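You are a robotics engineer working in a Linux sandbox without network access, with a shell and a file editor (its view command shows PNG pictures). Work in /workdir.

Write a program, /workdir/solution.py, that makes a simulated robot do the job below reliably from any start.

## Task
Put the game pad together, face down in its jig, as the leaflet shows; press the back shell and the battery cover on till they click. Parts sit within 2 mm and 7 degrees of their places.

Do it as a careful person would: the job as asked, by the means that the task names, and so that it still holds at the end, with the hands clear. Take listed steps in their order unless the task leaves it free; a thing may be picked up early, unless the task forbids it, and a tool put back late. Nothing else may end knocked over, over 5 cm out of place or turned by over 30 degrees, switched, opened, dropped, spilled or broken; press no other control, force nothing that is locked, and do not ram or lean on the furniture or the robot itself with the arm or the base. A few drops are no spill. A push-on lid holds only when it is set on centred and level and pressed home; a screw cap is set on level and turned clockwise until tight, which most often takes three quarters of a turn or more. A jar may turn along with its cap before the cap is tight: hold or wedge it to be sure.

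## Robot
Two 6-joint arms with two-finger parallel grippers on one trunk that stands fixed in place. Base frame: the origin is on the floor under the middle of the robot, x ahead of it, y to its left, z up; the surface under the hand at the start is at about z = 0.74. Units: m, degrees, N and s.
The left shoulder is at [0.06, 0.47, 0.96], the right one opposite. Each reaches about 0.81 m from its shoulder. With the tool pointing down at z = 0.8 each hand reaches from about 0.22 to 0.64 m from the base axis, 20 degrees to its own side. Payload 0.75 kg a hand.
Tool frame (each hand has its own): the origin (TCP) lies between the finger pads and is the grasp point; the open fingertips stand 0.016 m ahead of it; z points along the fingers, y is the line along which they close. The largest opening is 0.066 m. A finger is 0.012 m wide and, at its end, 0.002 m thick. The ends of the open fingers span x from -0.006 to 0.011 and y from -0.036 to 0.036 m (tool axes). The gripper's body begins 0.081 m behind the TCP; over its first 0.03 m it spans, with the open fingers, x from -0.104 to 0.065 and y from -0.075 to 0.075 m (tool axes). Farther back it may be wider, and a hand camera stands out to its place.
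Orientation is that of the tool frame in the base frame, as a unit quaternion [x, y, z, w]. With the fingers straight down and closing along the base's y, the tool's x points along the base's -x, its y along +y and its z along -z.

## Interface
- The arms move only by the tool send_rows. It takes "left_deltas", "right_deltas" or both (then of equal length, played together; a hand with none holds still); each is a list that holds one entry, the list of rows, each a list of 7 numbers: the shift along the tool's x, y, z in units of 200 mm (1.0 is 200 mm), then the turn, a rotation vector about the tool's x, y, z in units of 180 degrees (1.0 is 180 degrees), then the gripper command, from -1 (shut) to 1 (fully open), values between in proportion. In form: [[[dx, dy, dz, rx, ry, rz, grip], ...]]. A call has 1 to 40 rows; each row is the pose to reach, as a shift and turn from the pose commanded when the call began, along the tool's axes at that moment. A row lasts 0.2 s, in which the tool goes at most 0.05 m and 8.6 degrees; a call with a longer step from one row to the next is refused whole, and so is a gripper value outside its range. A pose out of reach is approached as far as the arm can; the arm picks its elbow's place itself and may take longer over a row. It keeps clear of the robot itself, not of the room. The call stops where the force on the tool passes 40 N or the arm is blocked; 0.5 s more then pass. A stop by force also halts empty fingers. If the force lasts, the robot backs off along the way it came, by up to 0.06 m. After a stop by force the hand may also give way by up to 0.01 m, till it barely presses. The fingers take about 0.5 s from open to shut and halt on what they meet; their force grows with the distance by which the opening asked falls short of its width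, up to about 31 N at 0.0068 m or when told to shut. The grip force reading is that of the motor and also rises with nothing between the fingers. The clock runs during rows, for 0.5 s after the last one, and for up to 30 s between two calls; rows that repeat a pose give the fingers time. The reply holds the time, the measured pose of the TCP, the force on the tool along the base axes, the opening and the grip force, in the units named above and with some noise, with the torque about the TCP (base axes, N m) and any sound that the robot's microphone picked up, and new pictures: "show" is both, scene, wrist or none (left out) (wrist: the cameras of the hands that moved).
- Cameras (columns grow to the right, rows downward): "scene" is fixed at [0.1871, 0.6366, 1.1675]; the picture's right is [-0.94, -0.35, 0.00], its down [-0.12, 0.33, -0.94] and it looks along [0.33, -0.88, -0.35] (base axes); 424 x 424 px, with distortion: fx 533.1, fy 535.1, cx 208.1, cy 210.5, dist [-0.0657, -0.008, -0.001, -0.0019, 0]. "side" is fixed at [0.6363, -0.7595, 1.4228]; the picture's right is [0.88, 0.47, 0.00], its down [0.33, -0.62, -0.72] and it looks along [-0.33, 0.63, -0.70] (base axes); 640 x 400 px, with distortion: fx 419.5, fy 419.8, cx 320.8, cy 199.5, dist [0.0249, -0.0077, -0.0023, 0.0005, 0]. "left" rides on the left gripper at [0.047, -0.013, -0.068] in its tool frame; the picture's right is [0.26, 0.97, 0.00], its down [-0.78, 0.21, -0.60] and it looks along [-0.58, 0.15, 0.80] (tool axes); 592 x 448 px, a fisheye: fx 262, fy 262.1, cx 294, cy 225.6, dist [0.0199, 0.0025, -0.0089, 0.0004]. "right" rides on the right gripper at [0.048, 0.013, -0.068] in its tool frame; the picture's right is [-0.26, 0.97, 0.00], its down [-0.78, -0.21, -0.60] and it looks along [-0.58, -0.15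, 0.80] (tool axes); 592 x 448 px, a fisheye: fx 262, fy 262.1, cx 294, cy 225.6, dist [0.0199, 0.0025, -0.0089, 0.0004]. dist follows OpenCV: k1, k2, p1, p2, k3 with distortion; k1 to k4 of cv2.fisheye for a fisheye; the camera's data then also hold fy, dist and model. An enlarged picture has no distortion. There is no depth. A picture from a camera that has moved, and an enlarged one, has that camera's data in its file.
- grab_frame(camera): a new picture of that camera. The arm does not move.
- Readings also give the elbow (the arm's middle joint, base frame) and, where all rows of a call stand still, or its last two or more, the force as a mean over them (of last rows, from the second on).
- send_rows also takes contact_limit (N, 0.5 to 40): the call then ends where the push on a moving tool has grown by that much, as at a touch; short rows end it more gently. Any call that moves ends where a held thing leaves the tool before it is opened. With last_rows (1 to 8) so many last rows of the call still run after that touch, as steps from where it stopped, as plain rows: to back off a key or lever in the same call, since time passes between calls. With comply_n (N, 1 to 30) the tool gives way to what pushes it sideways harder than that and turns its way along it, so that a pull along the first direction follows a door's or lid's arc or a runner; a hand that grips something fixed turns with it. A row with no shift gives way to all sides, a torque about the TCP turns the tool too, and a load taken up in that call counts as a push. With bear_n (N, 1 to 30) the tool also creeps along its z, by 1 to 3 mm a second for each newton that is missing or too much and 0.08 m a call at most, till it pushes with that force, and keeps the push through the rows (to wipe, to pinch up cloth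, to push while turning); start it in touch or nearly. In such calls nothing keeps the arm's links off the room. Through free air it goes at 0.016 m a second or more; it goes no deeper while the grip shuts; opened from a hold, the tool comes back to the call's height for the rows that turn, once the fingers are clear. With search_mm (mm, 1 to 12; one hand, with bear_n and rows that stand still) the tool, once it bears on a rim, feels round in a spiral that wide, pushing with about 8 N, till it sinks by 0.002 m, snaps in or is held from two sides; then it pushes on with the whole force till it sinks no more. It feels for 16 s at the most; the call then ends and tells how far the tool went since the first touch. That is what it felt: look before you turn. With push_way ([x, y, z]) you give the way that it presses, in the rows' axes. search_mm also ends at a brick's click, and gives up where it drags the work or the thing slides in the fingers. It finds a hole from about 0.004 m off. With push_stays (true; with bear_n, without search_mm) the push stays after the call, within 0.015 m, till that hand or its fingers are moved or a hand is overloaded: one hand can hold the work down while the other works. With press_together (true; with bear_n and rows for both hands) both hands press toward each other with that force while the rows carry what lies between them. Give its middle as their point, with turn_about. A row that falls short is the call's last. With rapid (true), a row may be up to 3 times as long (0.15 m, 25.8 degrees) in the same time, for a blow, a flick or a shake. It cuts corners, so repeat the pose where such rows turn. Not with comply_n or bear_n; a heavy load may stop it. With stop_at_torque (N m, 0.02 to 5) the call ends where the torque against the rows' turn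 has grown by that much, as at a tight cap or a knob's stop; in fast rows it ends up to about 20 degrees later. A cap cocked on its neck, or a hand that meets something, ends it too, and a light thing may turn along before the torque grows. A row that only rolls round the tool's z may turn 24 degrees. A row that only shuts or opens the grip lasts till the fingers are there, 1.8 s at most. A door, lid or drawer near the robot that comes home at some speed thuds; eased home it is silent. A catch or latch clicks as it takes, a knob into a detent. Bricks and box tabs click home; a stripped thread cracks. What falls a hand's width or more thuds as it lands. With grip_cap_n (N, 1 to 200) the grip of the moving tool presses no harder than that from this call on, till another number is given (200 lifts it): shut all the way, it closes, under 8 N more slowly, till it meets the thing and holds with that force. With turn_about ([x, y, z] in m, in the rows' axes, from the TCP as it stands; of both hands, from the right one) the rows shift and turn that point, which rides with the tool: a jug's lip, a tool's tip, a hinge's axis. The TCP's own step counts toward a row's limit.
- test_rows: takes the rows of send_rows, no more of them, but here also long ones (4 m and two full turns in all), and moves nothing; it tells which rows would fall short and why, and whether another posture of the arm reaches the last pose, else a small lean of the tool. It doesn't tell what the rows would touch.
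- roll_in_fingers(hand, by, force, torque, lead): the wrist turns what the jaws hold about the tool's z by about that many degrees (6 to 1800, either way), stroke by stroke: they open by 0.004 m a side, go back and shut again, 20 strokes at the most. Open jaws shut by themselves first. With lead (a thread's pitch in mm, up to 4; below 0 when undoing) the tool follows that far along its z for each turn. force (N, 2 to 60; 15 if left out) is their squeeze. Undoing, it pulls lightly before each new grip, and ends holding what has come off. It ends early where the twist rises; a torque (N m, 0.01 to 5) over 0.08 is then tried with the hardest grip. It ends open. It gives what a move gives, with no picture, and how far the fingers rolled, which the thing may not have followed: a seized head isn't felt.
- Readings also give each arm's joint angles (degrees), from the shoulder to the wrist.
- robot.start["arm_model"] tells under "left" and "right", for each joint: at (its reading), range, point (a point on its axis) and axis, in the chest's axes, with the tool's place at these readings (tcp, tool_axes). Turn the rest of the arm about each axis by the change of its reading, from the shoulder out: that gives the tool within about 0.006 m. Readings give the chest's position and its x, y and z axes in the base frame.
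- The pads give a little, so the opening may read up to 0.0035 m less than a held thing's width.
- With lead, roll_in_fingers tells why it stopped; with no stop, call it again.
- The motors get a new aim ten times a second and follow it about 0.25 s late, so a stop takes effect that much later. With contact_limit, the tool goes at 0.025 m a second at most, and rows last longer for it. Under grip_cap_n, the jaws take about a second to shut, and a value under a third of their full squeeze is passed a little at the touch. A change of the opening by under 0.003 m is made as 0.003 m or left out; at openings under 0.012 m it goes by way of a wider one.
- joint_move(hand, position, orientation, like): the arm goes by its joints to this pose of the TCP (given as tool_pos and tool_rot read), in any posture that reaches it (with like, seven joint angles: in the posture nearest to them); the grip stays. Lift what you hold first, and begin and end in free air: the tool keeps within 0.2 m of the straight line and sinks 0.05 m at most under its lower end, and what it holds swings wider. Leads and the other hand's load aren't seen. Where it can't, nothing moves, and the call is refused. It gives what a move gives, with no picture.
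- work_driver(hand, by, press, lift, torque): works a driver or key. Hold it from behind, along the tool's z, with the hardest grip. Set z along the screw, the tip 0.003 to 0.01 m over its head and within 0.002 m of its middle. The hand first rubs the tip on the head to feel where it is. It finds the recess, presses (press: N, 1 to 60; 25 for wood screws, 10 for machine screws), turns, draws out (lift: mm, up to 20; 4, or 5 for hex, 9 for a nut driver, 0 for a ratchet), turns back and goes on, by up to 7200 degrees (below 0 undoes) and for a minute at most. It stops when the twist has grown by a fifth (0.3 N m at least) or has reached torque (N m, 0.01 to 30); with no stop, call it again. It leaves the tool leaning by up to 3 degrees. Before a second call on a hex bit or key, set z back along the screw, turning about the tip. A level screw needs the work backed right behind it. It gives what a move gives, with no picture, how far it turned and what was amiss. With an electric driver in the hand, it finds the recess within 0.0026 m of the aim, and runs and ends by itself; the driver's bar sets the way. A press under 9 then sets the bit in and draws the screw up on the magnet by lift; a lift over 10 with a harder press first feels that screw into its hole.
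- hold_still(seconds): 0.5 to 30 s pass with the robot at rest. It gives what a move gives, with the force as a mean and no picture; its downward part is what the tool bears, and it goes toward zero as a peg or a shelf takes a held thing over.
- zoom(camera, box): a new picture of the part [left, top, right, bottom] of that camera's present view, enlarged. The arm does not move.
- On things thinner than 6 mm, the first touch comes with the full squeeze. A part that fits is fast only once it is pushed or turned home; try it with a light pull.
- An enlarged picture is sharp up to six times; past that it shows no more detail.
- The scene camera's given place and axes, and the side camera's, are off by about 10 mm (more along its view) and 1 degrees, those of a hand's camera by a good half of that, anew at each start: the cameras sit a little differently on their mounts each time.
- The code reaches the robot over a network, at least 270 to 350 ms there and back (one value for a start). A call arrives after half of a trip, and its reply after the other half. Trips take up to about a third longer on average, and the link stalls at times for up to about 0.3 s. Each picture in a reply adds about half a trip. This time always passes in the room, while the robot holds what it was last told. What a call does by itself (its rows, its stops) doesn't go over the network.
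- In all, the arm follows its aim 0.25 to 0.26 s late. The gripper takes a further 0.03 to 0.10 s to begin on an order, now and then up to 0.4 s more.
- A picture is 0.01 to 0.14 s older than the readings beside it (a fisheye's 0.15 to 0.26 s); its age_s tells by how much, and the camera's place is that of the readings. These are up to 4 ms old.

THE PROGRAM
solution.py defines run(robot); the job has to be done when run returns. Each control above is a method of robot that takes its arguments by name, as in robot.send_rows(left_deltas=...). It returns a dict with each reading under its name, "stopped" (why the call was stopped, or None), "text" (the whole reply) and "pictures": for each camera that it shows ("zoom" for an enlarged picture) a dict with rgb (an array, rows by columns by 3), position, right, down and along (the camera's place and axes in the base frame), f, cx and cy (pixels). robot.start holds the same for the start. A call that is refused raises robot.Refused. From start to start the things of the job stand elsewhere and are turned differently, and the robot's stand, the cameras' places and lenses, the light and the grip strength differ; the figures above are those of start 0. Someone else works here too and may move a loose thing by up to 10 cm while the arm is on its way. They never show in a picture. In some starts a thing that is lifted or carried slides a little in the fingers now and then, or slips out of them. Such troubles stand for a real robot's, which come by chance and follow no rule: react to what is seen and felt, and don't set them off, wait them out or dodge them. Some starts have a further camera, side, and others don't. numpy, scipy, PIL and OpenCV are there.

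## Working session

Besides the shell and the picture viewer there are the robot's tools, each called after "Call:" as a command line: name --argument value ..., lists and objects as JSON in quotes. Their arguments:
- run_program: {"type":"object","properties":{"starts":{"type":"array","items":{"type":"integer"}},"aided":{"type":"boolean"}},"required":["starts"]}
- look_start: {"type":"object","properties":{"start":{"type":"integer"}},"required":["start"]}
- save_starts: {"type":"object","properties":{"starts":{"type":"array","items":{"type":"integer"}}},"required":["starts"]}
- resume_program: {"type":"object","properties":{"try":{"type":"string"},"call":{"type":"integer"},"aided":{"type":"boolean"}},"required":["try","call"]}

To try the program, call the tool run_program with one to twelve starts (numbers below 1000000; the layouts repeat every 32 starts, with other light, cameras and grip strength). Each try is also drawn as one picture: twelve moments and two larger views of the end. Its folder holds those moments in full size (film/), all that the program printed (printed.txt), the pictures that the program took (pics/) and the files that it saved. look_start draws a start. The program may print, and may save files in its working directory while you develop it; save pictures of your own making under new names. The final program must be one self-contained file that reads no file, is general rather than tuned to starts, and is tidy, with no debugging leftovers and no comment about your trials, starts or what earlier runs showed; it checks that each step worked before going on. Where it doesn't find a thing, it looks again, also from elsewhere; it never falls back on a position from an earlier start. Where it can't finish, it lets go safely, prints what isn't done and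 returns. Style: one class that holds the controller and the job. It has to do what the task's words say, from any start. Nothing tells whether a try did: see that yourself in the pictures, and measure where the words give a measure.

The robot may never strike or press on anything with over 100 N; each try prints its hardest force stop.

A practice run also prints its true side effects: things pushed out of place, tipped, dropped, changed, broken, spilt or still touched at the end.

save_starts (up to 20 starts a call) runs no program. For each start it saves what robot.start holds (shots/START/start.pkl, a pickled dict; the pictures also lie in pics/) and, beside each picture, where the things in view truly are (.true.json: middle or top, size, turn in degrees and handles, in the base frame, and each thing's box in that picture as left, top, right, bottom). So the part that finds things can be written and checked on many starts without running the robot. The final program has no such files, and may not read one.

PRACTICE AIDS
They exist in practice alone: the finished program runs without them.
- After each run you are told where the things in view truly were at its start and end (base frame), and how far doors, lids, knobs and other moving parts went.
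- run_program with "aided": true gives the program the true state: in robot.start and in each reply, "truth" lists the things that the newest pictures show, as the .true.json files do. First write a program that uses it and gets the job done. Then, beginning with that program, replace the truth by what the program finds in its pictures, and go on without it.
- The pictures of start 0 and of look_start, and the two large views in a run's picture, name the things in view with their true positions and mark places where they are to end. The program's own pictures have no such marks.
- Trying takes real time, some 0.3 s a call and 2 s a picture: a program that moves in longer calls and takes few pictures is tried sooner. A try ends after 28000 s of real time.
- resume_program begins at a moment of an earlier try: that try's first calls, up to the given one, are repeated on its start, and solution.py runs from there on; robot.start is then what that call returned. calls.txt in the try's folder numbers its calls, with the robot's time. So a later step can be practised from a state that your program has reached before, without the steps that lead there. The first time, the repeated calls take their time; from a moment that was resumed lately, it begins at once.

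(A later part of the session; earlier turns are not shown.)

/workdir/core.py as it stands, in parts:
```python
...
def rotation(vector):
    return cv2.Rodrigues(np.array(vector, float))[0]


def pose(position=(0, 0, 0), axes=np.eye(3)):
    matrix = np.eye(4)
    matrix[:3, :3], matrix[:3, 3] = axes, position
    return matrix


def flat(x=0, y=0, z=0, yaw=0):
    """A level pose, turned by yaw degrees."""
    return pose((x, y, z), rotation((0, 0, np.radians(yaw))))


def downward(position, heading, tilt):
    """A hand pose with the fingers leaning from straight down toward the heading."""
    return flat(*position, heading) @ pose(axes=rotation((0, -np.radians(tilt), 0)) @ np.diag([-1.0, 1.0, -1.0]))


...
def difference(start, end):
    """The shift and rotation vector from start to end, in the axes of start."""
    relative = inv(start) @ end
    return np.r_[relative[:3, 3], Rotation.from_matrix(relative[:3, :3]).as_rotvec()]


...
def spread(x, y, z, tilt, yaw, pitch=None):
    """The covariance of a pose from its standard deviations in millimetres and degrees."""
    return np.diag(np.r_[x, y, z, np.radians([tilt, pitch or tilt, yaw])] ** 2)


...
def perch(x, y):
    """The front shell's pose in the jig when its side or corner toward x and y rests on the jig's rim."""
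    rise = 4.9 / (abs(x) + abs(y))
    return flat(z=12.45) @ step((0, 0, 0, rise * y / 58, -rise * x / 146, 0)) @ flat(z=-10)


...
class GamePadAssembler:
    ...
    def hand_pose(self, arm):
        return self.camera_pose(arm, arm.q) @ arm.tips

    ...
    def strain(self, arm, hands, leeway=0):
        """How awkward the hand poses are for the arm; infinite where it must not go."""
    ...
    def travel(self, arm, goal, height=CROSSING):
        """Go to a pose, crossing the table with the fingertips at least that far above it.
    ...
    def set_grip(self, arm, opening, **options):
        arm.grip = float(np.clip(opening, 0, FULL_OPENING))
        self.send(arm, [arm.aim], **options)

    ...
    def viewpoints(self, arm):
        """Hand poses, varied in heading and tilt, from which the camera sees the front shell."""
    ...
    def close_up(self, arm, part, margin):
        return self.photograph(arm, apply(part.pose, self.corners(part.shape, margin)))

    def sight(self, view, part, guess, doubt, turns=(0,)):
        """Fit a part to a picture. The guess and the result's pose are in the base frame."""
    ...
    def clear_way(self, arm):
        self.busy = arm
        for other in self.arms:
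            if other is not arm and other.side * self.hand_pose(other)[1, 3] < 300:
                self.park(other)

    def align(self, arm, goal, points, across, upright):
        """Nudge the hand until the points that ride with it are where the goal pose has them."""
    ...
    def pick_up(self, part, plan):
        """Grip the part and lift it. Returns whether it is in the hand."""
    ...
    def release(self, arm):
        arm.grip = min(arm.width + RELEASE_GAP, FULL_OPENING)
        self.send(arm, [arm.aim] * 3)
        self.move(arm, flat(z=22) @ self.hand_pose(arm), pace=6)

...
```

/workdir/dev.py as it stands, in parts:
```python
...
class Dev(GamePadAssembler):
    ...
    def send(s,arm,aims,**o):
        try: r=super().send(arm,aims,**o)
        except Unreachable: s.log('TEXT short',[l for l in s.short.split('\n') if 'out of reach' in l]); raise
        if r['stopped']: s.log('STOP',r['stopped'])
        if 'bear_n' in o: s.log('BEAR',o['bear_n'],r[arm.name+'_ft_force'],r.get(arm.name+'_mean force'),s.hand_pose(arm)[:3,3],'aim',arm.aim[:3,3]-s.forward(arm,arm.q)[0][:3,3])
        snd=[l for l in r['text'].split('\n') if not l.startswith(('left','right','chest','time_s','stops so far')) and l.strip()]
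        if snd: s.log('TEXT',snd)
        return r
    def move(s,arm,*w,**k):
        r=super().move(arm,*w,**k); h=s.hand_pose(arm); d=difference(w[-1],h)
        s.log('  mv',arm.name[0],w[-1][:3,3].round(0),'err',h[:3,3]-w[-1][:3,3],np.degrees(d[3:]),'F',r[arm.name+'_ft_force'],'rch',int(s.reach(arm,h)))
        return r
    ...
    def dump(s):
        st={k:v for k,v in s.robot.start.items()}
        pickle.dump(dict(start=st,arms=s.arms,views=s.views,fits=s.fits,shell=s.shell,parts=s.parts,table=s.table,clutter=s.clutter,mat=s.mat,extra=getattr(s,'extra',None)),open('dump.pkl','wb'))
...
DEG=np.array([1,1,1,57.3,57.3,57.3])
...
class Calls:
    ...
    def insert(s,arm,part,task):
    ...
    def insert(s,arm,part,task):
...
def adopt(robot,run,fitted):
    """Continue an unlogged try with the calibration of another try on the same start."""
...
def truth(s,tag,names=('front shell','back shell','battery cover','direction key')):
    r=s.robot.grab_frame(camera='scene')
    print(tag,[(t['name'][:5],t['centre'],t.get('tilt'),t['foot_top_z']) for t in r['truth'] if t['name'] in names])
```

```bash
cd /workdir && cat exp_last.py; echo ------; cat dev.py; echo -----; cat plain.py; cat sm.sh lc.sh
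```

```text
import sys
sys.path.insert(0,'/workdir')
from dev import *
def run(robot):
    s=adopt(robot,'066_start30',12); s.parts=[]
    back=s.fitted[9]
    def look(tag):
        truth(s,tag,('back shell',))
        s.travel(s.busy,s.viewpoints(s.busy)[1]); v=s.close_up(s.busy,back,8)
        R=[s.sight(v,back,s.shell.pose@P@flat(z=19),spread(0.8,0.8,0.8,0.8,0.4,pitch=0.4)) for P in [np.eye(4),perch(1,0),perch(1,-1),perch(0,-1)]]
        r=max(R,key=lambda r:r.support); print('    ',difference(s.shell.pose@flat(z=10),r.pose@flat(z=-9))*DEG,round(r.match,2))
    def go(tag,x,y,z,force,shift):
        s.press(apply(s.shell.pose,np.array([x,y,32.7+z])),force,s.shell.pose[:2,:2]@shift); look(tag)
    look('start')
    go('light along -x',50,0,2.5,None,(-5,0))
    go('light corner along -x',58,-16,4,None,(-5,0))
    go('firm corner',58,-16,4,28,(0,0))
    go('firm corner slide',58,-16,4,20,(-15,12))
    s.dump()
------
import sys,pickle,time,os
sys.path.insert(0,'/workdir')
from core import *
import core
np.set_printoptions(linewidth=200,suppress=True,precision=2)
def overlay(s,view,shape,placed,obstacles,txt=''):
    im=(255*(view.rgb/255.)**.75).astype(np.uint8).copy()
    P,uv,n,ty=s.visible_edges(view,shape,placed,obstacles)
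    for u in uv: cv2.circle(im,tuple((u*16).astype(int).tolist()),12,(255,0,0),-1,cv2.LINE_AA,4)
    cv2.putText(im,txt,(4,585),0,.55,(255,0,255),2)
    return im
class Dev(GamePadAssembler):
    def __init__(s,robot):
        s.out=open('log.txt','w'); s.nfit=0; s.fits=[]; s.t=0; os.makedirs('f',exist_ok=True); s.views=[]; s.npic=0
        super().__init__(robot)
    def log(s,*a): print(f'{s.t:6.1f}',*a,file=s.out,flush=True)
    def read(s,arm,reply): s.t=reply['time_s']; s.reply=reply; s.short=reply['text'] if 'out of reach' in reply.get('text','') else getattr(s,'short',''); super().read(arm,reply)
    def photograph(s,arm,points=None):
        v=super().photograph(arm,points); v.n=s.npic; s.npic+=1
        s.views.append(Record(arm=arm.name,q=v.q,opening=v.opening,lens=v.lens,n=v.n)); return v
    def send(s,arm,aims,**o):
        try: r=super().send(arm,aims,**o)
        except Unreachable: s.log('TEXT short',[l for l in s.short.split('\n') if 'out of reach' in l]); raise
        if r['stopped']: s.log('STOP',r['stopped'])
        if 'bear_n' in o: s.log('BEAR',o['bear_n'],r[arm.name+'_ft_force'],r.get(arm.name+'_mean force'),s.hand_pose(arm)[:3,3],'aim',arm.aim[:3,3]-s.forward(arm,arm.q)[0][:3,3])
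        snd=[l for l in r['text'].split('\n') if not l.startswith(('left','right','chest','time_s','stops so far')) and l.strip()]
        if snd: s.log('TEXT',snd)
        return r
    def move(s,arm,*w,**k):
        r=super().move(arm,*w,**k); h=s.hand_pose(arm); d=difference(w[-1],h)
        s.log('  mv',arm.name[0],w[-1][:3,3].round(0),'err',h[:3,3]-w[-1][:3,3],np.degrees(d[3:]),'F',r[arm.name+'_ft_force'],'rch',int(s.reach(arm,h)))
        return r
    def fit(s,view,shape,colour,guess,cov,obstacles=(),turns=(0,)):
        r=super().fit(view,shape,colour,guess,cov,obstacles,turns); d=difference(guess,r.pose)
        name=([k for k,v in SHAPES.items() if v is shape]+['fingers'])[0]
        s.log(f'fit{s.nfit} v{view.n}',name,f'm{r.match:.2f} t{r.tone:.2f}','d',d[:3],np.degrees(d[3:]))
        cv2.imwrite(f'f/{s.nfit:03d}.jpg',overlay(s,view,shape,r.pose,obstacles,f'{s.nfit} {name} m{r.match:.2f} t{r.tone:.2f}')[...,::-1])
        s.fits.append(Record(n=view.n,name=name,colour=colour,guess=guess,cov=cov,obstacles=obstacles,turns=turns,r=r,camera=s.camera_pose(view.arm,view.q))); s.nfit+=1
        return r
    def solve_calibration(s):
        super().solve_calibration()
        res=np.array([difference(s.shell.pose,s.camera_pose(a,q)@x) for a,q,x in s.sightings]); res[:,3:]*=57.3
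        s.log('cal',s.shell.pose[:3,3],'rms',np.sqrt((res**2).mean(0)))
    def dump(s):
        st={k:v for k,v in s.robot.start.items()}
        pickle.dump(dict(start=st,arms=s.arms,views=s.views,fits=s.fits,shell=s.shell,parts=s.parts,table=s.table,clutter=s.clutter,mat=s.mat,extra=getattr(s,'extra',None)),open('dump.pkl','wb'))
def restore(run):
    import glob
    D=pickle.load(open(glob.glob(f'/workdir/runs/{run}*/dump.pkl')[0],'rb'))
    s=GamePadAssembler(Record(start=D['start'])); s.arms=D['arms']; s.shell=D['shell']; s.parts=D['parts']; s.table=D['table']; s.clutter=D['clutter']; s.mat=D.get('mat')
    for v in D['views']: v.arm=s.arms[v.arm=='right']; v.rgb=v.lens['rgb'].astype(np.float32)
    return s,Record(**D)
def fmt(p):
    return f'[{p[0,3]:.1f} {p[1,3]:.1f} {p[2,3]:.1f} y{np.degrees(np.arctan2(p[1,0],p[0,0])):.1f} t{np.degrees(np.arccos(min(1,p[2,2]))):.1f}]'
def _plan(s,part,task):
    t=time.time(); p=GamePadAssembler.plan(s,part,task)
    if p is None: s.log('PLAN none',part.kind,fmt(part.pose)); return p
    h=p.grip.hand
    s.log('PLAN',part.kind,fmt(part.pose),p.arm.name,f'c{p.cost:.1f} w{p.grip.width} l{p.grip.level} tilt{180-lean(h):.0f} off',h[:2,3].round(0),'spare '+fmt(p.spare) if p.spare is not None else ''); return p
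Dev.plan=_plan
def _wrap(name,show):
    def f(s,*a,**k):
        r=getattr(GamePadAssembler,name)(s,*a,**k); s.log(name.upper(),*show(s,r,*a)); return r
    setattr(Dev,name,f)
DEG=np.array([1,1,1,57.3,57.3,57.3])
def _held(s,arm,part,margin=5):
    h0=arm.held; r=GamePadAssembler.sight_held(s,arm,part,margin)
    s.log('HELD',r is not None,round(arm.opening,1),'chg',difference(np.eye(4),arm.held@inv(h0))*DEG,fmt(inv(s.shell.pose)@part.pose)); return r
Dev.sight_held=_held
def _creep(s,arm,goal,point,joints,touching=False,stir=0,drift=(0,0)):
    r=GamePadAssembler.creep(s,arm,goal,point,joints,touching,stir,drift); h=s.hand_pose(arm)
    s.log('PROBE' if touching else '  cr',len(joints),apply(h@inv(goal),point)-point,np.degrees(difference(goal,h)[3:]),f'stir{stir} {np.array(drift)}' if stir else ''); return r
Dev.creep=_creep
_wrap('seating',lambda s,r,*a:(False,) if r is None else (True,difference(np.eye(4),r)*DEG))
_wrap('set_grip',lambda s,r,arm,o:(o,'->',arm.opening,s.reply[arm.name+'_grip_force']))
_wrap('insert',lambda s,r,*a:(r is not None,))
_wrap('best_seat',lambda s,r,*a:(None if r is None else fmt(r),))
_wrap('pick_up',lambda s,r,*a:(r,))
_wrap('examine',lambda s,r,p,*t:(r,fmt(p.pose)))
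_wrap('search_pose',lambda s,r,*a:(r.good,fmt(r.pose),round(r.match,2),round(r.support)))
_wrap('unknown_parts',lambda s,r,*a:[p.kind[:8]+str(p.pose[:3,3].round().astype(int))+f'{p.doubt:.1f}' for p in r if p.doubt<3 or len(a[1])==1])
_wrap('lay_down',lambda s,r,*a:())
_wrap('press',lambda s,r,*a:(s.busy.name,a[1] if len(a)>1 else 'slide'))
_wrap('raised_side',lambda s,r,*a:(r,))
_wrap('review',lambda s,r,*a:([t.kind for t in s.open_steps() if IDX[id(t)]<max(IDX[id(p.task)] for p in s.fitted)],))
IDX={id(t):i for i,t in enumerate(STEPS)}
class Calls:
    def __init__(s,robot,n=0): s.r=robot; s.n=n; s.start=robot.start; s.Refused=robot.Refused
    def __getattr__(s,k):
        f=getattr(s.r,k)
        def g(**a): s.n+=1; return f(**a)
        return g
STATE=['arms','table','shell','parts','fitted','sightings','clutter','mat','busy']
def checkpoint(s,i):
    pickle.dump(dict(start=s.robot.start,n=s.robot.n,state={k:getattr(s,k) for k in STATE}),open(f'ck{i}.pkl','wb'))
    s.log('=====',i,STEPS[i].kind if i<len(STEPS) else 'end','call',s.robot.n)
def resumed(robot,run,i):
    import glob
    D=pickle.load(open(glob.glob(f'/workdir/runs/{run}*/ck{i}.pkl')[0],'rb'))
    r=Calls(robot,D['n']); r.start=D['start']; s=Dev(r); s.__dict__.update(D['state']); s.t=robot.start['time_s']
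    for p in [s.shell,*s.parts,*s.fitted]: p.shape=SHAPES[KINDS[p.kind][0]]
    for p,t in zip(s.fitted,STEPS): p.task=next(u for u in STEPS if np.allclose(u.seat,p.task.seat) and u.kind==p.kind) if hasattr(p,'task') else t
    return s
def full(robot,run=None,first=0,last=12):
    s=resumed(robot,run,first) if run else Dev(Calls(robot))
    try:
        if not run:
            s.prepare()
            if LEAF: leaflet(s)
        for i in range(first,last):
            checkpoint(s,i)
            for _ in range(6):
                if s.open_steps() and IDX[id(s.open_steps()[0])]<=i: s.log('INSTALL',IDX[id(s.open_steps()[0])]); s.install(s.open_steps()[0])
        checkpoint(s,last)
        print('done',s.t,'PERCHED' if s.perched else '')
    except RuntimeError as e: print('FAILED',e,s.t)
    else:
        for a in s.arms: s.withdraw(a)
    finally: s.dump()

LEAF=False
def leaflet(s):
    arm=s.arms[1]; c=s.shell.pose[:3,3]
    s.travel(arm,downward(c+(30,-20,190),0,45),130)
    P=c+np.array([(x,y,z) for y in (-220,180) for x,z in ((185,0),(300,230))])
    v=s.photograph(arm,P); cv2.imwrite('leaf.jpg',v.lens['rgb'][...,::-1])
    P=c+np.array([(x,y,z) for y in (-220,-20) for x,z in ((185,0),(250,130))])
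    v=s.photograph(arm,P); cv2.imwrite('leaf2.jpg',v.lens['rgb'][...,::-1])
    P=c+np.array([(x,y,z) for y in (-20,180) for x,z in ((185,0),(250,130))])
    v=s.photograph(arm,P); cv2.imwrite('leaf3.jpg',v.lens['rgb'][...,::-1])

def sabotage(plan):
    """plan: {step index: (share of the way, tilt change, height)}; drops the part once on its way to the seat."""
    done=set()
    def insert(s,arm,part,task):
        i=len(s.fitted)
        if i in plan and i not in done:
            done.add(i); where,tilt,height=plan[i]
            h=s.hand_pose(arm); seat=s.best_seat(arm,part,task)
            g=s.base_of(task).pose@seat@inv(arm.held)
            if where is not None: h=g.copy(); h[:2,3]=apply(s.shell.pose,np.array([*where,0.]))[:2]
            h[2,3]=s.table+height
            if tilt is not None:
                az,turn=s.bearings(arm,h); h=downward(h[:3,3],np.degrees(az+turn),tilt)
            s.travel(arm,h); arm.grip=min(66,arm.width+12); s.send(arm,[arm.aim]*4); s.set_grip(arm,0); s.log('TEXT dropped',part.kind)
            part.pose=s.hand_pose(arm)@arm.held; part.pose=flat(*part.pose[:3,3],np.degrees(np.arctan2(*part.pose[1::-1,0])))
            return None
        r=GamePadAssembler.insert(s,arm,part,task); s.log('INSERT',r is not None); return r
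    Dev.insert=insert

def slip(plan):
    """plan: {step: (share of the carry, extra opening)}; lets the part go while it is carried to the seat."""
    done=set()
    def insert(s,arm,part,task):
        i=len(s.fitted)
        if i in plan and i not in done:
            share,extra=plan[i]; seat=s.best_seat(arm,part,task)
            if seat is None: return None
            done.add(i)
            goal=flat(z=task.entry+7)@s.base_of(task).pose@seat@inv(arm.held)
            move=s.move
            def partial(arm,*w,**k):
                s.move=move; n=max(1,int(round((len(w)-3)*share))); move(arm,*w[:n])
                arm.grip=min(66,arm.width+extra); move(arm,*w[n:n+4],pace=10); s.set_grip(arm,0); s.log('TEXT dropped',part.kind,fmt(inv(s.shell.pose)@s.hand_pose(arm)@arm.held))
            s.move=partial; s.carry(arm,part,goal); del s.move
            part.pose=s.hand_pose(arm)@arm.held
            return None
        r=GamePadAssembler.insert(s,arm,part,task); s.log('INSERT',r is not None); return r
    Dev.insert=insert

def force_stretch():
    """first plan of each step: a stretched fetch, at the steepest lean or the longest reach"""
    done=set(); plain=Dev.plan; lay=Dev.lay_down
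    def plan(s,part,task):
        i=len(s.fitted)
        if i in done or i in (3,4,5,7) or lean(part.pose)>TOPPLED: return plain(s,part,task)
        G=GamePadAssembler.grips(part,True)
        far=[g for g in G if 588<min(s.reach(a,part.pose@g.approach) for a in s.arms)<595]
        skew=lambda g:abs((np.degrees(np.arctan2(g.approach[0,1],g.approach[1,1]))+45)%90-45)
        for sub in (far,[g for g in G if lean(g.hand)<141 and skew(g)>(15 if (i+s.nfit)%2 else 5)] if i not in (0,2) else []):
            if not sub: continue
            s.grips=lambda *a:sub; p=s.plan_upright(part,task,True); del s.grips
            if p:
                s.log('PLAN',part.kind,fmt(part.pose),p.arm.name,f'STRETCH skew{skew(p.grip):.0f} c{p.cost:.1f} w{p.grip.width} l{p.grip.level} tilt{180-lean(p.grip.hand):.0f} rch{s.reach(p.arm,part.pose@p.grip.hand):.0f} off',p.grip.hand[:2,3].round(0),'spare '+fmt(p.spare)); return p
        return plain(s,part,task)
    def lay_down(s,*a): done.add(len(s.fitted)); return lay(s,*a)
    Dev.plan=plan; Dev.lay_down=lay_down
_wrap('slide_clear',lambda s,r,p:(r,fmt(p.pose)))

def adopt(robot,run,fitted):
    """Continue an unlogged try with the calibration of another try on the same start."""
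    s=resumed(robot,run,0)
    for a in s.arms:
        s.read(a,robot.start); a.grip=66; s.take_aim(a)
    s.busy=min(s.arms,key=lambda a:abs(s.hand_pose(a)[1,3]))
    for t in STEPS[:fitted]:
        p=Record(kind=t.kind,shape=SHAPES[KINDS[t.kind][0]],colour=KINDS[t.kind][1],pose=s.base_of(t).pose@t.seat,plausible=True,task=t); s.fitted.append(p)
    return s
def truth(s,tag,names=('front shell','back shell','battery cover','direction key')):
    r=s.robot.grab_frame(camera='scene')
    print(tag,[(t['name'][:5],t['centre'],t.get('tilt'),t['foot_top_z']) for t in r['truth'] if t['name'] in names])
-----
import sys
sys.path.insert(0,'/workdir')
from dev import *
def run(robot):
    full(robot)
for r in runs/$1*; do echo -n "#### $r $(tail -1 $r/printed.txt | cut -c1-100)"; sed -n '/=====/,$p' $r/log.txt | grep -v "stops so far: ., the hardest at .. N'.$" | grep -E "=====|False|TEXT|PRESS|SEARCH_POSE|spare|none|None|SEATING|PROBE" | awk '/=====/{printf " |%s ",substr($4,1,4);r=0;next} /PROBE.*stir/{printf "s";next} /PROBE/{printf "p";next} /heard: snap/{printf "*";next} /PRESS/{printf ($4=="None"?"t":"P");next} /spare/{if(!r)printf "R";r=1;next} /SEATING True/{printf ".";next} {printf " <%s>",substr($0,1,70)}' | tr -s ' '; echo; done
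# lc.sh RUN STEP : recovery log of one step
sed -n "/===== $2 /,/===== $(($2+1)) /p" runs/$1/log.txt | grep -E "TEXT|PLAN|EXAMINE|SEARCH|UNKNOWN|PICK_UP|INSERT|LAY_DOWN|PRESS|SLIDE|SEATING|HELD False" | grep -v "stops so far" | sed -E 's/(orange|cream) b(utton)?//g; s/direction key|directio|start strip|start st|back shell|cover|rubber//g; s/ off \[[^]]*\]//; s/chg \[[^]]*\]//; s/SEARCH_POSE/SP/; s/UNKNOWN_PARTS/UP/; s/EXAMINE/EX/; s/False/F/; s/True/T/; s/([0-9][0-9]|t[0-9]|y-?[0-9]|\[-?[0-9]| -?[1-9])\.[0-9]+/\1/g' | awk '{t=$1;$1=""} {printf "%s;",substr($0,1,95)}' | tr -s ' ' | sed -E 's/( UP;)+/ UP;/g' | cut -c1-${3:-1100}; echo
```

```bash
cd /workdir && cat > solution.py <<'EOF'
import sys
sys.path.insert(0,'/workdir')
from dev import *
def run(robot):
    s=adopt(robot,'066_start30',12); s.parts=[]
    back=s.fitted[9]
    def look(tag):
        truth(s,tag,('back shell','front shell'))
        s.travel(s.busy,s.viewpoints(s.busy)[1]); v=s.close_up(s.busy,back,8)
        R=[s.sight(v,back,s.shell.pose@P@flat(z=19),spread(0.8,0.8,0.8,0.8,0.4,pitch=0.4)) for P in [np.eye(4),perch(1,0),perch(1,-1),perch(0,-1)]]
        r=max(R,key=lambda r:r.support); d=difference(s.shell.pose@flat(z=10),r.pose@flat(z=-9))*DEG; print('    ',d,round(r.match,2))
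        return d
    def lift(x,up,shift,force):
        opts=[(a,s.shell.pose@downward((x,0,27.5),h,t)) for a in s.arms for h in (0,180) for t in (0,5,10,15)]
        arm,hand=min(opts,key=lambda o:s.strain(*o)); print('strain',s.strain(arm,hand),arm.name)
        s.clear_way(arm); arm.grip=66
        s.travel(arm,flat(z=16)@hand); s.move(arm,hand,pace=4); s.align(arm,hand,hand[None,:3,3],0.7,0.9)
        s.set_grip(arm,0,grip_cap_n=force); arm.width=58
        truth(s,'gripped',('back shell',))
        s.move(arm,flat(z=up)@hand,pace=3,touching=True); truth(s,'lifted',('back shell',))
        away=s.shell.pose[:2,:2]@shift
        s.move(arm,flat(*away,up)@hand,flat(*away,-3)@hand,pace=2,touching=True); truth(s,'lowered',('back shell',))
        s.release(arm)
    d=look('start')
    lift(48,5,(-2,0),8); d=look('A')
    if d[2]>1.2: lift(48,15,(0,0),8); d=look('B')
    s.dump()
EOF
```

```text
(no output)
```

Call:
resume_program --try "065_start30" --call 424 --aided true

```text
start 30: the program ran to its end; ended at 1057 s after 32 calls; force stops 0; side effects: none; picture: runs/073_start30/film.png
truly, at the start (base frame, m): orange pad button middle [0.539, -0.005, 0.746], turned -174.0 degrees; cream pad button middle [0.565, 0.089, 0.746], turned 163.0 degrees; cream pad button middle [0.413, -0.018, 0.746], turned 121.0 degrees; orange pad button middle [0.283, -0.191, 0.746], turned -140.0 degrees; direction key middle [0.358, 0.272, 0.746], turned -11.0 degrees; start key strip middle [0.366, 0.322, 0.745], turned -31.0 degrees; contact rubber middle [0.473, 0.315, 0.756], turned -88.0 degrees; contact rubber middle [0.475, 0.239, 0.756], turned -88.0 degrees; pad circuit board middle [0.535, 0.279, 0.758], turned -88.0 degrees; battery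 pack middle [0.448, -0.142, 0.744], turned 1.0 degrees; back shell middle [0.334, 0.106, 0.749], turned -2.0 degrees; battery cover middle [0.356, 0.022, 0.746], turned 30.0 degrees; alcohol bottle middle [0.375, -0.282, 0.783], turned -80.0 degrees; swab tube middle [0.455, -0.281, 0.783], turned -85.0 degrees; polish bottle middle [0.3, -0.282, 0.776], turned -95.0 degrees; contact spray can middle [0.535, -0.28, 0.792], turned -105.0 degrees
truly, at the end (base frame, m): back shell middle [0.476, 0.1, 0.771], turned -90.0 degrees; battery cover middle [0.477, 0.1, 0.782], turned 90.0 degrees; front shell middle [0.475, 0.1, 0.762], turned -90.0 degrees; polish bottle middle [0.3, -0.282, 0.776], turned -95.0 degrees; alcohol bottle middle [0.375, -0.282, 0.783], turned -80.0 degrees; swab tube middle [0.455, -0.281, 0.783], turned -85.0 degrees; ribbed rest middle [0.505, 0.278, 0.747], turned -88.0 degrees; contact spray can middle [0.535, -0.28, 0.792], turned -105.0 degrees; cleaning kit middle [0.425, -0.452, 0.753], turned -90.0 degrees; leaflet middle [0.734, 0.1, 0.873], turned -90.0 degrees
start [('back ', [0.476, 0.1, 0.771], 5, [0.759, 0.782]), ('front', [0.475, 0.1, 0.761], 5, [0.75, 0.773])]
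     [ 0.15  0.07  2.   -4.49 -0.15 -0.09] 0.98
strain 2.759808598698555 left
gripped [('back ', [0.476, 0.1, 0.771], 5, [0.759, 0.783])]
lifted [('back ', [0.476, 0.1, 0.772], 5, [0.759, 0.785])]
lowered [('back ', [0.476, 0.1, 0.771], 4, [0.758, 0.784])]
A [('back ', [0.475, 0.1, 0.771], 2, [0.759, 0.782]), ('front', [0.475, 0.1, 0.761], 2, [0.75, 0.773])]
     [ 0.16  0.53  2.02 -0.67 -1.48  0.1 ] 0.97
strain 2.759808598698555 left
gripped [('back ', [0.475, 0.1, 0.771], 2, [0.759, 0.782])]
lifted [('back ', [0.474, 0.103, 0.778], 4, [0.764, 0.793])]
lowered [('back ', [0.474, 0.1, 0.773], 1, [0.763, 0.782])]
B [('back ', [0.476, 0.1, 0.771], 6, [0.759, 0.783]), ('front', [0.475, 0.1, 0.762], 6, [0.75, 0.774])]
     [-0.31 -0.41  2.69 -5.48  0.03  0.08] 0.96
```

```bash
cd /workdir && cat > solution.py <<'EOF'
import sys
sys.path.insert(0,'/workdir')
from dev import *
def run(robot):
    s=adopt(robot,'066_start30',12); s.parts=[]
    back=s.fitted[9]
    def look(tag):
        truth(s,tag,('back shell','front shell'))
        s.travel(s.busy,s.viewpoints(s.busy)[1]); v=s.close_up(s.busy,back,8)
        R=[s.sight(v,back,s.shell.pose@P@flat(z=19),spread(0.8,0.8,0.8,0.8,0.4,pitch=0.4)) for P in [np.eye(4),perch(1,0),perch(1,-1),perch(0,-1),perch(0,1),perch(-1,0)]]
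        r=max(R,key=lambda r:r.support); d=difference(s.shell.pose@flat(z=10),r.pose@flat(z=-9))*DEG; print('    ',d,round(r.match,2))
        back.pose=r.pose
        return d
    d=look('start')
    for i in range(4):
        plan=s.plan(back,back.task)
        ok=s.pick_up(back,plan); truth(s,f'picked {ok}',('front shell',))
        seat=s.insert(plan.arm,back,back.task); truth(s,f'inserted {seat is not None}',('front shell',))
        s.release(plan.arm); s.set_grip(plan.arm,66)
        d=look(f'round {i}')
    s.dump()
EOF
```

```text
(no output)
```

Call:
resume_program --try "065_start30" --call 424 --aided true

```text
start 30: the program ran to its end; ended at 1998 s after 516 calls; force stops 0; side effects: none; picture: runs/074_start30/film.png
truly, at the start (base frame, m): orange pad button middle [0.539, -0.005, 0.746], turned -174.0 degrees; cream pad button middle [0.565, 0.089, 0.746], turned 163.0 degrees; cream pad button middle [0.413, -0.018, 0.746], turned 121.0 degrees; orange pad button middle [0.283, -0.191, 0.746], turned -140.0 degrees; direction key middle [0.358, 0.272, 0.746], turned -11.0 degrees; start key strip middle [0.366, 0.322, 0.745], turned -31.0 degrees; contact rubber middle [0.473, 0.315, 0.756], turned -88.0 degrees; contact rubber middle [0.475, 0.239, 0.756], turned -88.0 degrees; pad circuit board middle [0.535, 0.279, 0.758], turned -88.0 degrees; battery pack middle [0.448, -0.142, 0.744], turned 1.0 degrees; back shell middle [0.334, 0.106, 0.749], turned -2.0 degrees; battery cover middle [0.356, 0.022, 0.746], turned 30.0 degrees; alcohol bottle middle [0.375, -0.282, 0.783], turned -80.0 degrees; swab tube middle [0.455, -0.281, 0.783], turned -85.0 degrees; polish bottle middle [0.3, -0.282, 0.776],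 turned -95.0 degrees; contact spray can middle [0.535, -0.28, 0.792], turned -105.0 degrees
truly, at the end (base frame, m): back shell middle [0.474, 0.1, 0.771], turned -90.0 degrees; battery cover middle [0.473, 0.1, 0.781], turned 90.0 degrees; front shell middle [0.475, 0.1, 0.762], turned -90.0 degrees; polish bottle middle [0.3, -0.282, 0.776], turned -95.0 degrees; alcohol bottle middle [0.375, -0.282, 0.783], turned -80.0 degrees; swab tube middle [0.455, -0.281, 0.783], turned -85.0 degrees; ribbed rest middle [0.505, 0.278, 0.747], turned -88.0 degrees; contact spray can middle [0.535, -0.28, 0.792], turned -105.0 degrees; cleaning kit middle [0.425, -0.452, 0.753], turned -90.0 degrees; leaflet middle [0.734, 0.1, 0.873], turned -90.0 degrees
start [('back ', [0.476, 0.1, 0.771], 5, [0.759, 0.782]), ('front', [0.475, 0.1, 0.761], 5, [0.75, 0.773])]
     [ 0.3   0.11  2.01 -4.48 -0.19 -0.2 ] 0.97
picked True [('front', [0.474, 0.101, 0.773], 4, [0.762, 0.785])]
inserted False [('front', [0.477, 0.1, 0.771], 2, [0.759, 0.782])]
round 0 [('back ', [0.476, 0.1, 0.771], 6, [0.759, 0.784]), ('front', [0.477, 0.1, 0.762], 6, [0.75, 0.775])]
     [-0.58 -0.42  2.78  6.3   0.14 -0.04] 0.69
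picked True [('front', [0.477, 0.1, 0.777], 6, [0.764, 0.789])]
inserted False [('front', [0.475, 0.1, 0.77], 2, [0.758, 0.782])]
round 1 [('back ', [0.475, 0.1, 0.771], 2, [0.759, 0.782]), ('front', [0.475, 0.1, 0.762], 2, [0.75, 0.773])]
     [ 0.16  0.76  2.38  0.29 -2.01  0.05] 0.96
picked True [('front', [0.475, 0.1, 0.777], 2, [0.765, 0.789])]
inserted False [('front', [0.475, 0.1, 0.773], 2, [0.761, 0.784])]
round 2 [('back ', [0.475, 0.1, 0.771], 2, [0.759, 0.782]), ('front', [0.475, 0.1, 0.761], 2, [0.75, 0.773])]
     [-0.37  0.58  2.35  1.    1.9  -0.14] 1.0
picked True [('front', [0.475, 0.1, 0.778], 2, [0.766, 0.79])]
inserted False [('front', [0.475, 0.101, 0.771], 1, [0.761, 0.781])]
round 3 [('back ', [0.474, 0.1, 0.771], 4, [0.759, 0.782]), ('front', [0.475, 0.1, 0.762], 4, [0.75, 0.773])]
     [-0.33  0.77  3.16  4.41  0.33 -0.36] 0.98
```

```bash
cd /workdir && grep -E "PLAN|HELD|PROBE|INSERT" runs/074_start30/log.txt | cut -c1-170 | sed -n 1,75p
```

```text
 991.2 PLAN back shell [478.8 102.9 762.0 y-89.9 t4.5] left c1.3 w58 l6 tilt20 off [2. 0.] 
1008.7 HELD True 57.4 chg [-0.12 -0.04  0.15  0.03  0.04 -0.05] [-0.7 -0.5 33.4 y-0.6 t4.4]
1016.3 HELD True 57.4 chg [-0.01  0.01 -0.06  0.6   0.09 -0.21] [-0.9 -0.9 29.6 y-0.0 t0.8]
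1027.3 PROBE 4 [ 1.27 -0.63  3.14] [ 0.21 -0.33 -0.38] 
1029.3 HELD True 57.4 chg [ 0.05 -0.04  0.06 -0.14  0.19  0.09] [-0.7 -1.4 26.0 y0.2 t0.4]
1042.5 PROBE 4 [-0.6   0.41  0.87] [-0.22  0.53  0.11] stir2.5 [ 1.65 -0.82]
1044.4 HELD True 57.4 chg [-0.23  0.01 -0.16 -0.5  -2.11  0.06] [0.0 -0.3 21.2 y-0.0 t2.1]
1047.3 HELD True 57.4 chg [ 0.02 -0.08  0.12  0.22  0.14  0.05] [0.2 -0.6 28.2 y-0.2 t2.0]
1061.7 PROBE 4 [-0.46  0.58  0.69] [-0.21  0.42  0.15] stir4 [ 1.23 -0.53]
1063.5 HELD True 57.4 chg [-0.19  0.09 -0.15 -0.35 -2.3   0.03] [-0.0 -0.2 21.2 y-0.1 t2.2]
1066.7 HELD True 57.4 chg [ 0.04 -0.12  0.13 -0.31  0.01  0.19] [0.1 0.7 27.6 y0.2 t2.2]
1083.2 PROBE 4 [-0.52 -1.37  0.71] [ 0.24 -0.21  0.35] stir4 [ 0.91 -0.12]
1085.1 HELD True 57.4 chg [-0.22  0.15 -0.25  0.31 -1.97 -0.15] [1.8 -0.4 21.4 y-0.3 t2.3]
1088.0 HELD True 57.4 chg [-0.04 -0.08  0.01  0.05  0.01  0.12] [-0.1 0.4 27.6 y0.1 t1.8]
1104.1 PROBE 4 [-0.22 -0.77  0.89] [-0.16  0.2   0.33] stir4 [ 0.55 -1.09]
1105.9 HELD True 57.4 chg [-0.14  0.04 -0.05 -0.02 -2.16 -0.02] [1.8 -0.1 21.4 y-0.1 t2.3]
1109.0 HELD True 57.4 chg [-0.08 -0.01 -0.03  0.26  0.14 -0.09] [1.2 0.8 30.4 y0.1 t2.1]
1127.5 PROBE 4 [-0.88 -0.78  1.38] [ 0.61 -0.25  0.07] stir4 [ 0.39 -1.62]
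1129.5 HELD True 57.4 chg [-0.08  0.01 -0.04 -0.42 -1.95  0.05] [1.7 -0.1 21.1 y-0.1 t2.3]
1132.7 HELD True 57.4 chg [ 0.07 -0.1   0.17 -0.48  0.01  0.19] [0.4 -0.6 27.1 y0.0 t2.1]
1154.6 PROBE 4 [ 2.54 -0.7   2.75] [-0.5   0.24  0.18] stir4 [-0.23 -2.17]
1156.6 HELD True 57.4 chg [-0.23  0.09 -0.44  0.36 -0.34 -0.16] [-0.0 -0.3 28.7 y-0.1 t0.6]
1168.9 PROBE 4 [-0.31  1.32  1.12] [ 0.42  0.68 -0.24] stir4 [ 1.55 -2.66]
1170.7 HELD True 57.4 chg [ 0.21  0.06 -0.13 -0.35  1.87  0.07] [-0.4 -0.0 21.5 y-0.1 t2.0]
1173.7 HELD True 57.4 chg [-0.09  0.06 -0.06  0.61  0.18 -0.17] [-0.2 1.4 30.7 y0.2 t2.0]
1187.5 PROBE 4 [-0.17 -0.37  0.79] [-0.14  0.87  0.14] stir4 [ 1.33 -1.73]
1189.3 HELD True 57.4 chg [ 0.26 -0.11 -0.09 -0.45  1.69  0.22] [0.2 0.0 21.2 y-0.2 t1.8]
1192.1 HELD True 57.4 chg [-0.03 -0.03  0.08 -0.23  0.08  0.08] [-1.2 -0.3 28.0 y-0.0 t1.9]
1213.1 PROBE 4 [-0.09  0.01  0.8 ] [-0.28  0.73  0.12] stir4 [ 1.21 -1.99]
1214.9 HELD True 57.4 chg [ 0.23  0.07 -0.15  0.19  2.09 -0.1 ] [0.1 0.1 21.3 y-0.1 t2.0]
1217.9 INSERT False
1230.6 PLAN back shell [476.6 103.8 762.8 y-89.8 t6.3] left c0.9 w58 l6 tilt15 off [2. 0.] 
1251.4 HELD True 57.4 chg [-0.23 -0.11 -0.62  0.13  0.03  0.12] [-0.2 0.9 35.9 y-0.5 t5.9]
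1258.6 HELD True 57.4 chg [ 0.06 -0.15  0.15 -0.59 -0.07  0.3 ] [-1.5 -1.9 27.2 y-0.2 t0.4]
1268.4 PROBE 4 [ 1.33 -0.09  3.36] [-0.95 -0.08  0.29] 
1270.2 HELD True 57.4 chg [-0.06  0.11 -0.07  0.38 -0.04 -0.25] [-0.1 -0.4 29.3 y0.1 t0.4]
1283.2 PROBE 4 [-0.27  0.26  0.99] [0.52 0.47 0.15] stir2.5 [ 1.72 -0.12]
1285.1 HELD True 57.4 chg [-0.21  0.08 -0.13 -0.08 -2.48 -0.  ] [0.7 -0.0 21.5 y-0.1 t2.4]
1287.9 HELD True 57.4 chg [-0.13  0.07 -0.09  0.67  0.25 -0.24] [0.9 1.3 30.4 y0.0 t2.4]
1302.2 PROBE 4 [-0.21 -0.59  0.75] [ 0.21 -0.14  0.23] stir4 [1.54 0.06]
1303.9 HELD True 57.4 chg [ 0.26 -0.01 -0.09 -0.31  1.97  0.06] [0.0 -0.2 21.2 y-0.2 t1.9]
1307.0 HELD True 57.4 chg [ 0.09 -0.13  0.26 -0.72 -0.06  0.29] [-0.4 0.3 29.8 y-0.4 t2.2]
1323.2 PROBE 4 [-0.34  0.28  0.64] [0.23 0.37 0.21] stir4 [ 1.39 -0.36]
1325.0 HELD True 57.4 chg [-0.2   0.07 -0.25  0.7  -2.15 -0.18] [0.1 -0.3 21.0 y-0.2 t2.1]
1327.8 HELD True 57.4 chg [-0.15 -0.02  0.05 -0.12 -1.1   0.11] [0.4 -0.5 27.8 y0.1 t3.2]
1348.9 PROBE 4 [-0.2  -2.12  0.86] [-0.26 -0.18  0.24] stir4 [ 1.15 -0.16]
1350.9 HELD True 57.4 chg [-0.16  0.02 -0.22  0.01 -2.13 -0.01] [2.1 -0.1 21.6 y-0.0 t2.4]
1353.8 HELD True 57.4 chg [-0.14  0.12 -0.15  0.92  0.25 -0.22] [2.0 -0.0 29.9 y0.2 t2.2]
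1367.8 PROBE 4 [-0.41 -0.56  0.83] [-0.24  0.14  0.31] stir4 [ 1.02 -1.65]
1369.6 HELD True 57.4 chg [ 0.27 -0.04 -0.04 -0.66  1.66  0.1 ] [0.2 -0.2 21.3 y-0.3 t1.9]
1372.6 HELD True 57.4 chg [-0.04 -0.02 -0.01  0.22  0.07 -0.03] [-0.5 -0.9 28.1 y0.0 t1.7]
1390.4 PROBE 4 [-0.31 -0.46  0.67] [-0.04  0.78  0.33] stir4 [ 0.73 -2.04]
1392.2 HELD True 57.4 chg [ 0.19 -0.04 -0.06 -0.23  1.91  0.07] [0.3 -0.3 21.1 y-0.3 t1.8]
1395.1 HELD True 57.4 chg [-0.08  0.06 -0.09  0.6   0.2  -0.2 ] [0.5 0.3 31.2 y0.1 t2.0]
1410.9 PROBE 4 [-0.56 -0.33  0.6 ] [-0.35  0.69  0.37] stir4 [ 0.52 -2.36]
1412.7 HELD True 57.4 chg [ 0.24 -0.01 -0.09 -0.59  1.92  0.12] [0.1 -0.4 21.1 y-0.1 t1.9]
1415.5 HELD True 57.4 chg [ 0.03 -0.13  0.17 -0.45 -0.09  0.27] [-0.7 0.9 31.1 y-0.3 t2.3]
1428.4 PROBE 4 [-0.31  1.08  1.02] [-0.11  0.36  0.03] stir4 [ 0.13 -2.59]
1430.2 HELD True 57.4 chg [ 0.1   0.09 -0.22  0.39  1.78 -0.23] [-0.6 -0.1 21.3 y-0.0 t2.0]
1433.1 HELD True 57.4 chg [ 0.08 -0.06  0.25 -0.42  0.09  0.16] [-0.4 1.1 29.7 y0.1 t1.9]
1457.9 PROBE 4 [-0.36 -0.25  0.52] [-0.07  0.86  0.3 ] stir4 [-0.09 -1.84]
1459.7 HELD True 57.4 chg [-0.35  0.08 -0.48  0.14 -2.39 -0.12] [0.7 -0.1 21.6 y-0.2 t2.3]
1462.6 INSERT False
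1475.0 PLAN back shell [478.7 103.4 762.4 y-89.7 t2.0] left c0.9 w58 l6 tilt15 off [2. 0.] 
1492.5 HELD True 57.4 chg [ 0.23  0.05 -0.2   0.22  0.09 -0.07] [-0.1 -0.8 36.3 y-0.5 t2.3]
1499.1 HELD True 57.4 chg [ 0.09 -0.13  0.18 -0.33  0.02  0.17] [-1.6 0.1 29.5 y-0.1 t0.2]
1507.2 PROBE 4 [ 1.27 -0.88  2.92] [-0.26 -0.47  0.17] 
1509.0 HELD True 57.4 chg [ 0.02  0.04 -0.06  0.12  0.26 -0.  ] [-0.2 -0.2 29.4 y-0.1 t0.3]
1532.1 PROBE 4 [-0.52  0.23  0.53] [ 0.18  0.46 -0.03] stir2.5 [ 1.65 -1.15]
1533.9 HELD True 57.4 chg [-0.26  0.07 -0.21 -0.16 -2.34 -0.05] [0.5 -0.2 21.2 y0.1 t2.2]
1536.9 HELD True 57.4 chg [-0.11 -0.09 -0.06  0.33  0.17 -0.04] [0.9 1.5 32.1 y0.1 t2.3]
1561.3 PROBE 4 [-0.53 -0.52  0.68] [-0.42  0.44  0.35] stir4 [ 1.28 -0.98]
1563.1 HELD True 57.4 chg [ 0.24  0.   -0.08 -0.57  1.63  0.26] [0.3 -0.4 21.2 y-0.3 t1.8]
1566.0 HELD True 57.4 chg [ 0.04  0.01  0.13 -0.16  0.04  0.06] [0.3 1.3 29.6 y0.0 t1.9]
1580.2 PROBE 4 [-0.37 -0.07  0.77] [-0.29  0.61  0.03] stir4 [ 0.91 -1.35]
```

```bash
cd /workdir && cat > solution.py <<'EOF'
import sys
sys.path.insert(0,'/workdir')
from dev import *
def run(robot):
    s=adopt(robot,'066_start30',12); s.parts=[]
    back=s.fitted[9]
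    def state():
        r=s.robot.grab_frame(camera='scene'); t=[t for t in r['truth'] if t['name']=='front shell'][0]
        return t['centre'],t.get('tilt'),t['foot_top_z']
    def lift(sx,angle,bias,hold):
        opts=[(a,s.shell.pose@downward((sx*45,0,28),h,t)) for a in s.arms for h in (0,180) for t in (0,5,10,15)]
        arm,hand=min(opts,key=lambda o:s.strain(*o))
        s.clear_way(arm); arm.grip=66
        s.travel(arm,flat(z=16)@hand); s.move(arm,hand,pace=4); s.align(arm,hand,hand[None,:3,3],0.7,0.9)
        s.set_grip(arm,0,grip_cap_n=10); arm.width=58
        pivot=s.shell.pose@flat(-sx*73,0,10)
        def tilted(a): return pivot@flat(-sx*bias)@pose(axes=rotation((0,-sx*np.radians(a),0)))@inv(pivot)@hand
        s.move(arm,*[tilted(a) for a in np.linspace(0,angle,5)[1:]],pace=4,touching=True); a=state()
        if hold: s.move(arm,*[tilted(a) for a in np.linspace(angle,-3,5)[1:]],pace=4,touching=True)
        arm.grip=66; s.send(arm,[arm.aim]*4)
        b=state(); print(sx,angle,bias,hold,'raised',a,'after',b)
        s.move(arm,flat(z=16)@s.hand_pose(arm),pace=8)
        return b
    print(state())
    for args in [(1,8,0,0),(1,8,2,0),(1,12,2,0),(-1,8,2,0),(-1,12,3,0),(1,6,3,1),(1,16,3,0)]:
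        b=lift(*args)
        if not b[1]: break
    s.dump()
EOF
```

```text
(no output)
```

Call:
resume_program --try "065_start30" --call 424 --aided true

```text
start 30: the program ran to its end; ended at 1119 s after 70 calls; force stops 0; side effects: none; picture: runs/075_start30/film.png
truly, at the start (base frame, m): orange pad button middle [0.539, -0.005, 0.746], turned -174.0 degrees; cream pad button middle [0.565, 0.089, 0.746], turned 163.0 degrees; cream pad button middle [0.413, -0.018, 0.746], turned 121.0 degrees; orange pad button middle [0.283, -0.191, 0.746], turned -140.0 degrees; direction key middle [0.358, 0.272, 0.746], turned -11.0 degrees; start key strip middle [0.366, 0.322, 0.745], turned -31.0 degrees; contact rubber middle [0.473, 0.315, 0.756], turned -88.0 degrees; contact rubber middle [0.475, 0.239, 0.756], turned -88.0 degrees; pad circuit board middle [0.535, 0.279, 0.758], turned -88.0 degrees; battery pack middle [0.448, -0.142, 0.744], turned 1.0 degrees; back shell middle [0.334, 0.106, 0.749], turned -2.0 degrees; battery cover middle [0.356, 0.022, 0.746], turned 30.0 degrees; alcohol bottle middle [0.375, -0.282, 0.783], turned -80.0 degrees; swab tube middle [0.455, -0.281, 0.783], turned -85.0 degrees; polish bottle middle [0.3, -0.282, 0.776], turned -95.0 degrees; contact spray can middle [0.535, -0.28, 0.792], turned -105.0 degrees
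truly, at the end (base frame, m): back shell middle [0.476, 0.1, 0.771], turned -90.0 degrees; battery cover middle [0.477, 0.1, 0.781], turned 90.0 degrees; front shell middle [0.476, 0.1, 0.762], turned -90.0 degrees; polish bottle middle [0.3, -0.282, 0.776], turned -95.0 degrees; alcohol bottle middle [0.375, -0.282, 0.783], turned -80.0 degrees; swab tube middle [0.455, -0.281, 0.783], turned -85.0 degrees; ribbed rest middle [0.505, 0.278, 0.747], turned -88.0 degrees; leaflet middle [0.734, 0.1, 0.873], turned -90.0 degrees; contact spray can middle [0.535, -0.28, 0.792], turned -105.0 degrees; cleaning kit middle [0.425, -0.452, 0.753], turned -90.0 degrees
([0.475, 0.1, 0.761], 5, [0.75, 0.773])
1 8 0 0 raised ([0.475, 0.101, 0.771], 10, [0.749, 0.793]) after ([0.475, 0.1, 0.761], 2, [0.75, 0.773])
1 8 2 0 raised ([0.475, 0.102, 0.771], 10, [0.749, 0.793]) after ([0.475, 0.1, 0.761], 2, [0.749, 0.773])
1 12 2 0 raised ([0.475, 0.103, 0.776], 14, [0.749, 0.802]) after ([0.475, 0.1, 0.762], 3, [0.749, 0.774])
-1 8 2 0 raised ([0.475, 0.098, 0.771], 7, [0.752, 0.789]) after ([0.475, 0.1, 0.762], 6, [0.75, 0.773])
-1 12 3 0 raised ([0.475, 0.097, 0.775], 13, [0.749, 0.801]) after ([0.475, 0.1, 0.762], 6, [0.75, 0.774])
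1 6 3 1 raised ([0.474, 0.101, 0.77], 9, [0.75, 0.79]) after ([0.475, 0.1, 0.762], 6, [0.75, 0.774])
1 16 3 0 raised ([0.475, 0.105, 0.782], 18, [0.749, 0.815]) after ([0.476, 0.1, 0.762], 5, [0.75, 0.773])
```

```bash
cd /workdir && ls runs | tail -22 | tr '\n' ' '; grep "=====" runs/066_start30/log.txt runs/064_start1*/log.txt | grep -E " (10|11) "
```

```text
064_start500 065_start22 065_start23 065_start24 065_start25 065_start26 065_start27 065_start28 065_start29 065_start30 065_start31 066_start27 066_start30 067_start30 068_start30 069_start27 070_start30 071_start30 072_start30 073_start30 074_start30 075_start30 grep: runs/064_start1*/log.txt: No such file or directory
```

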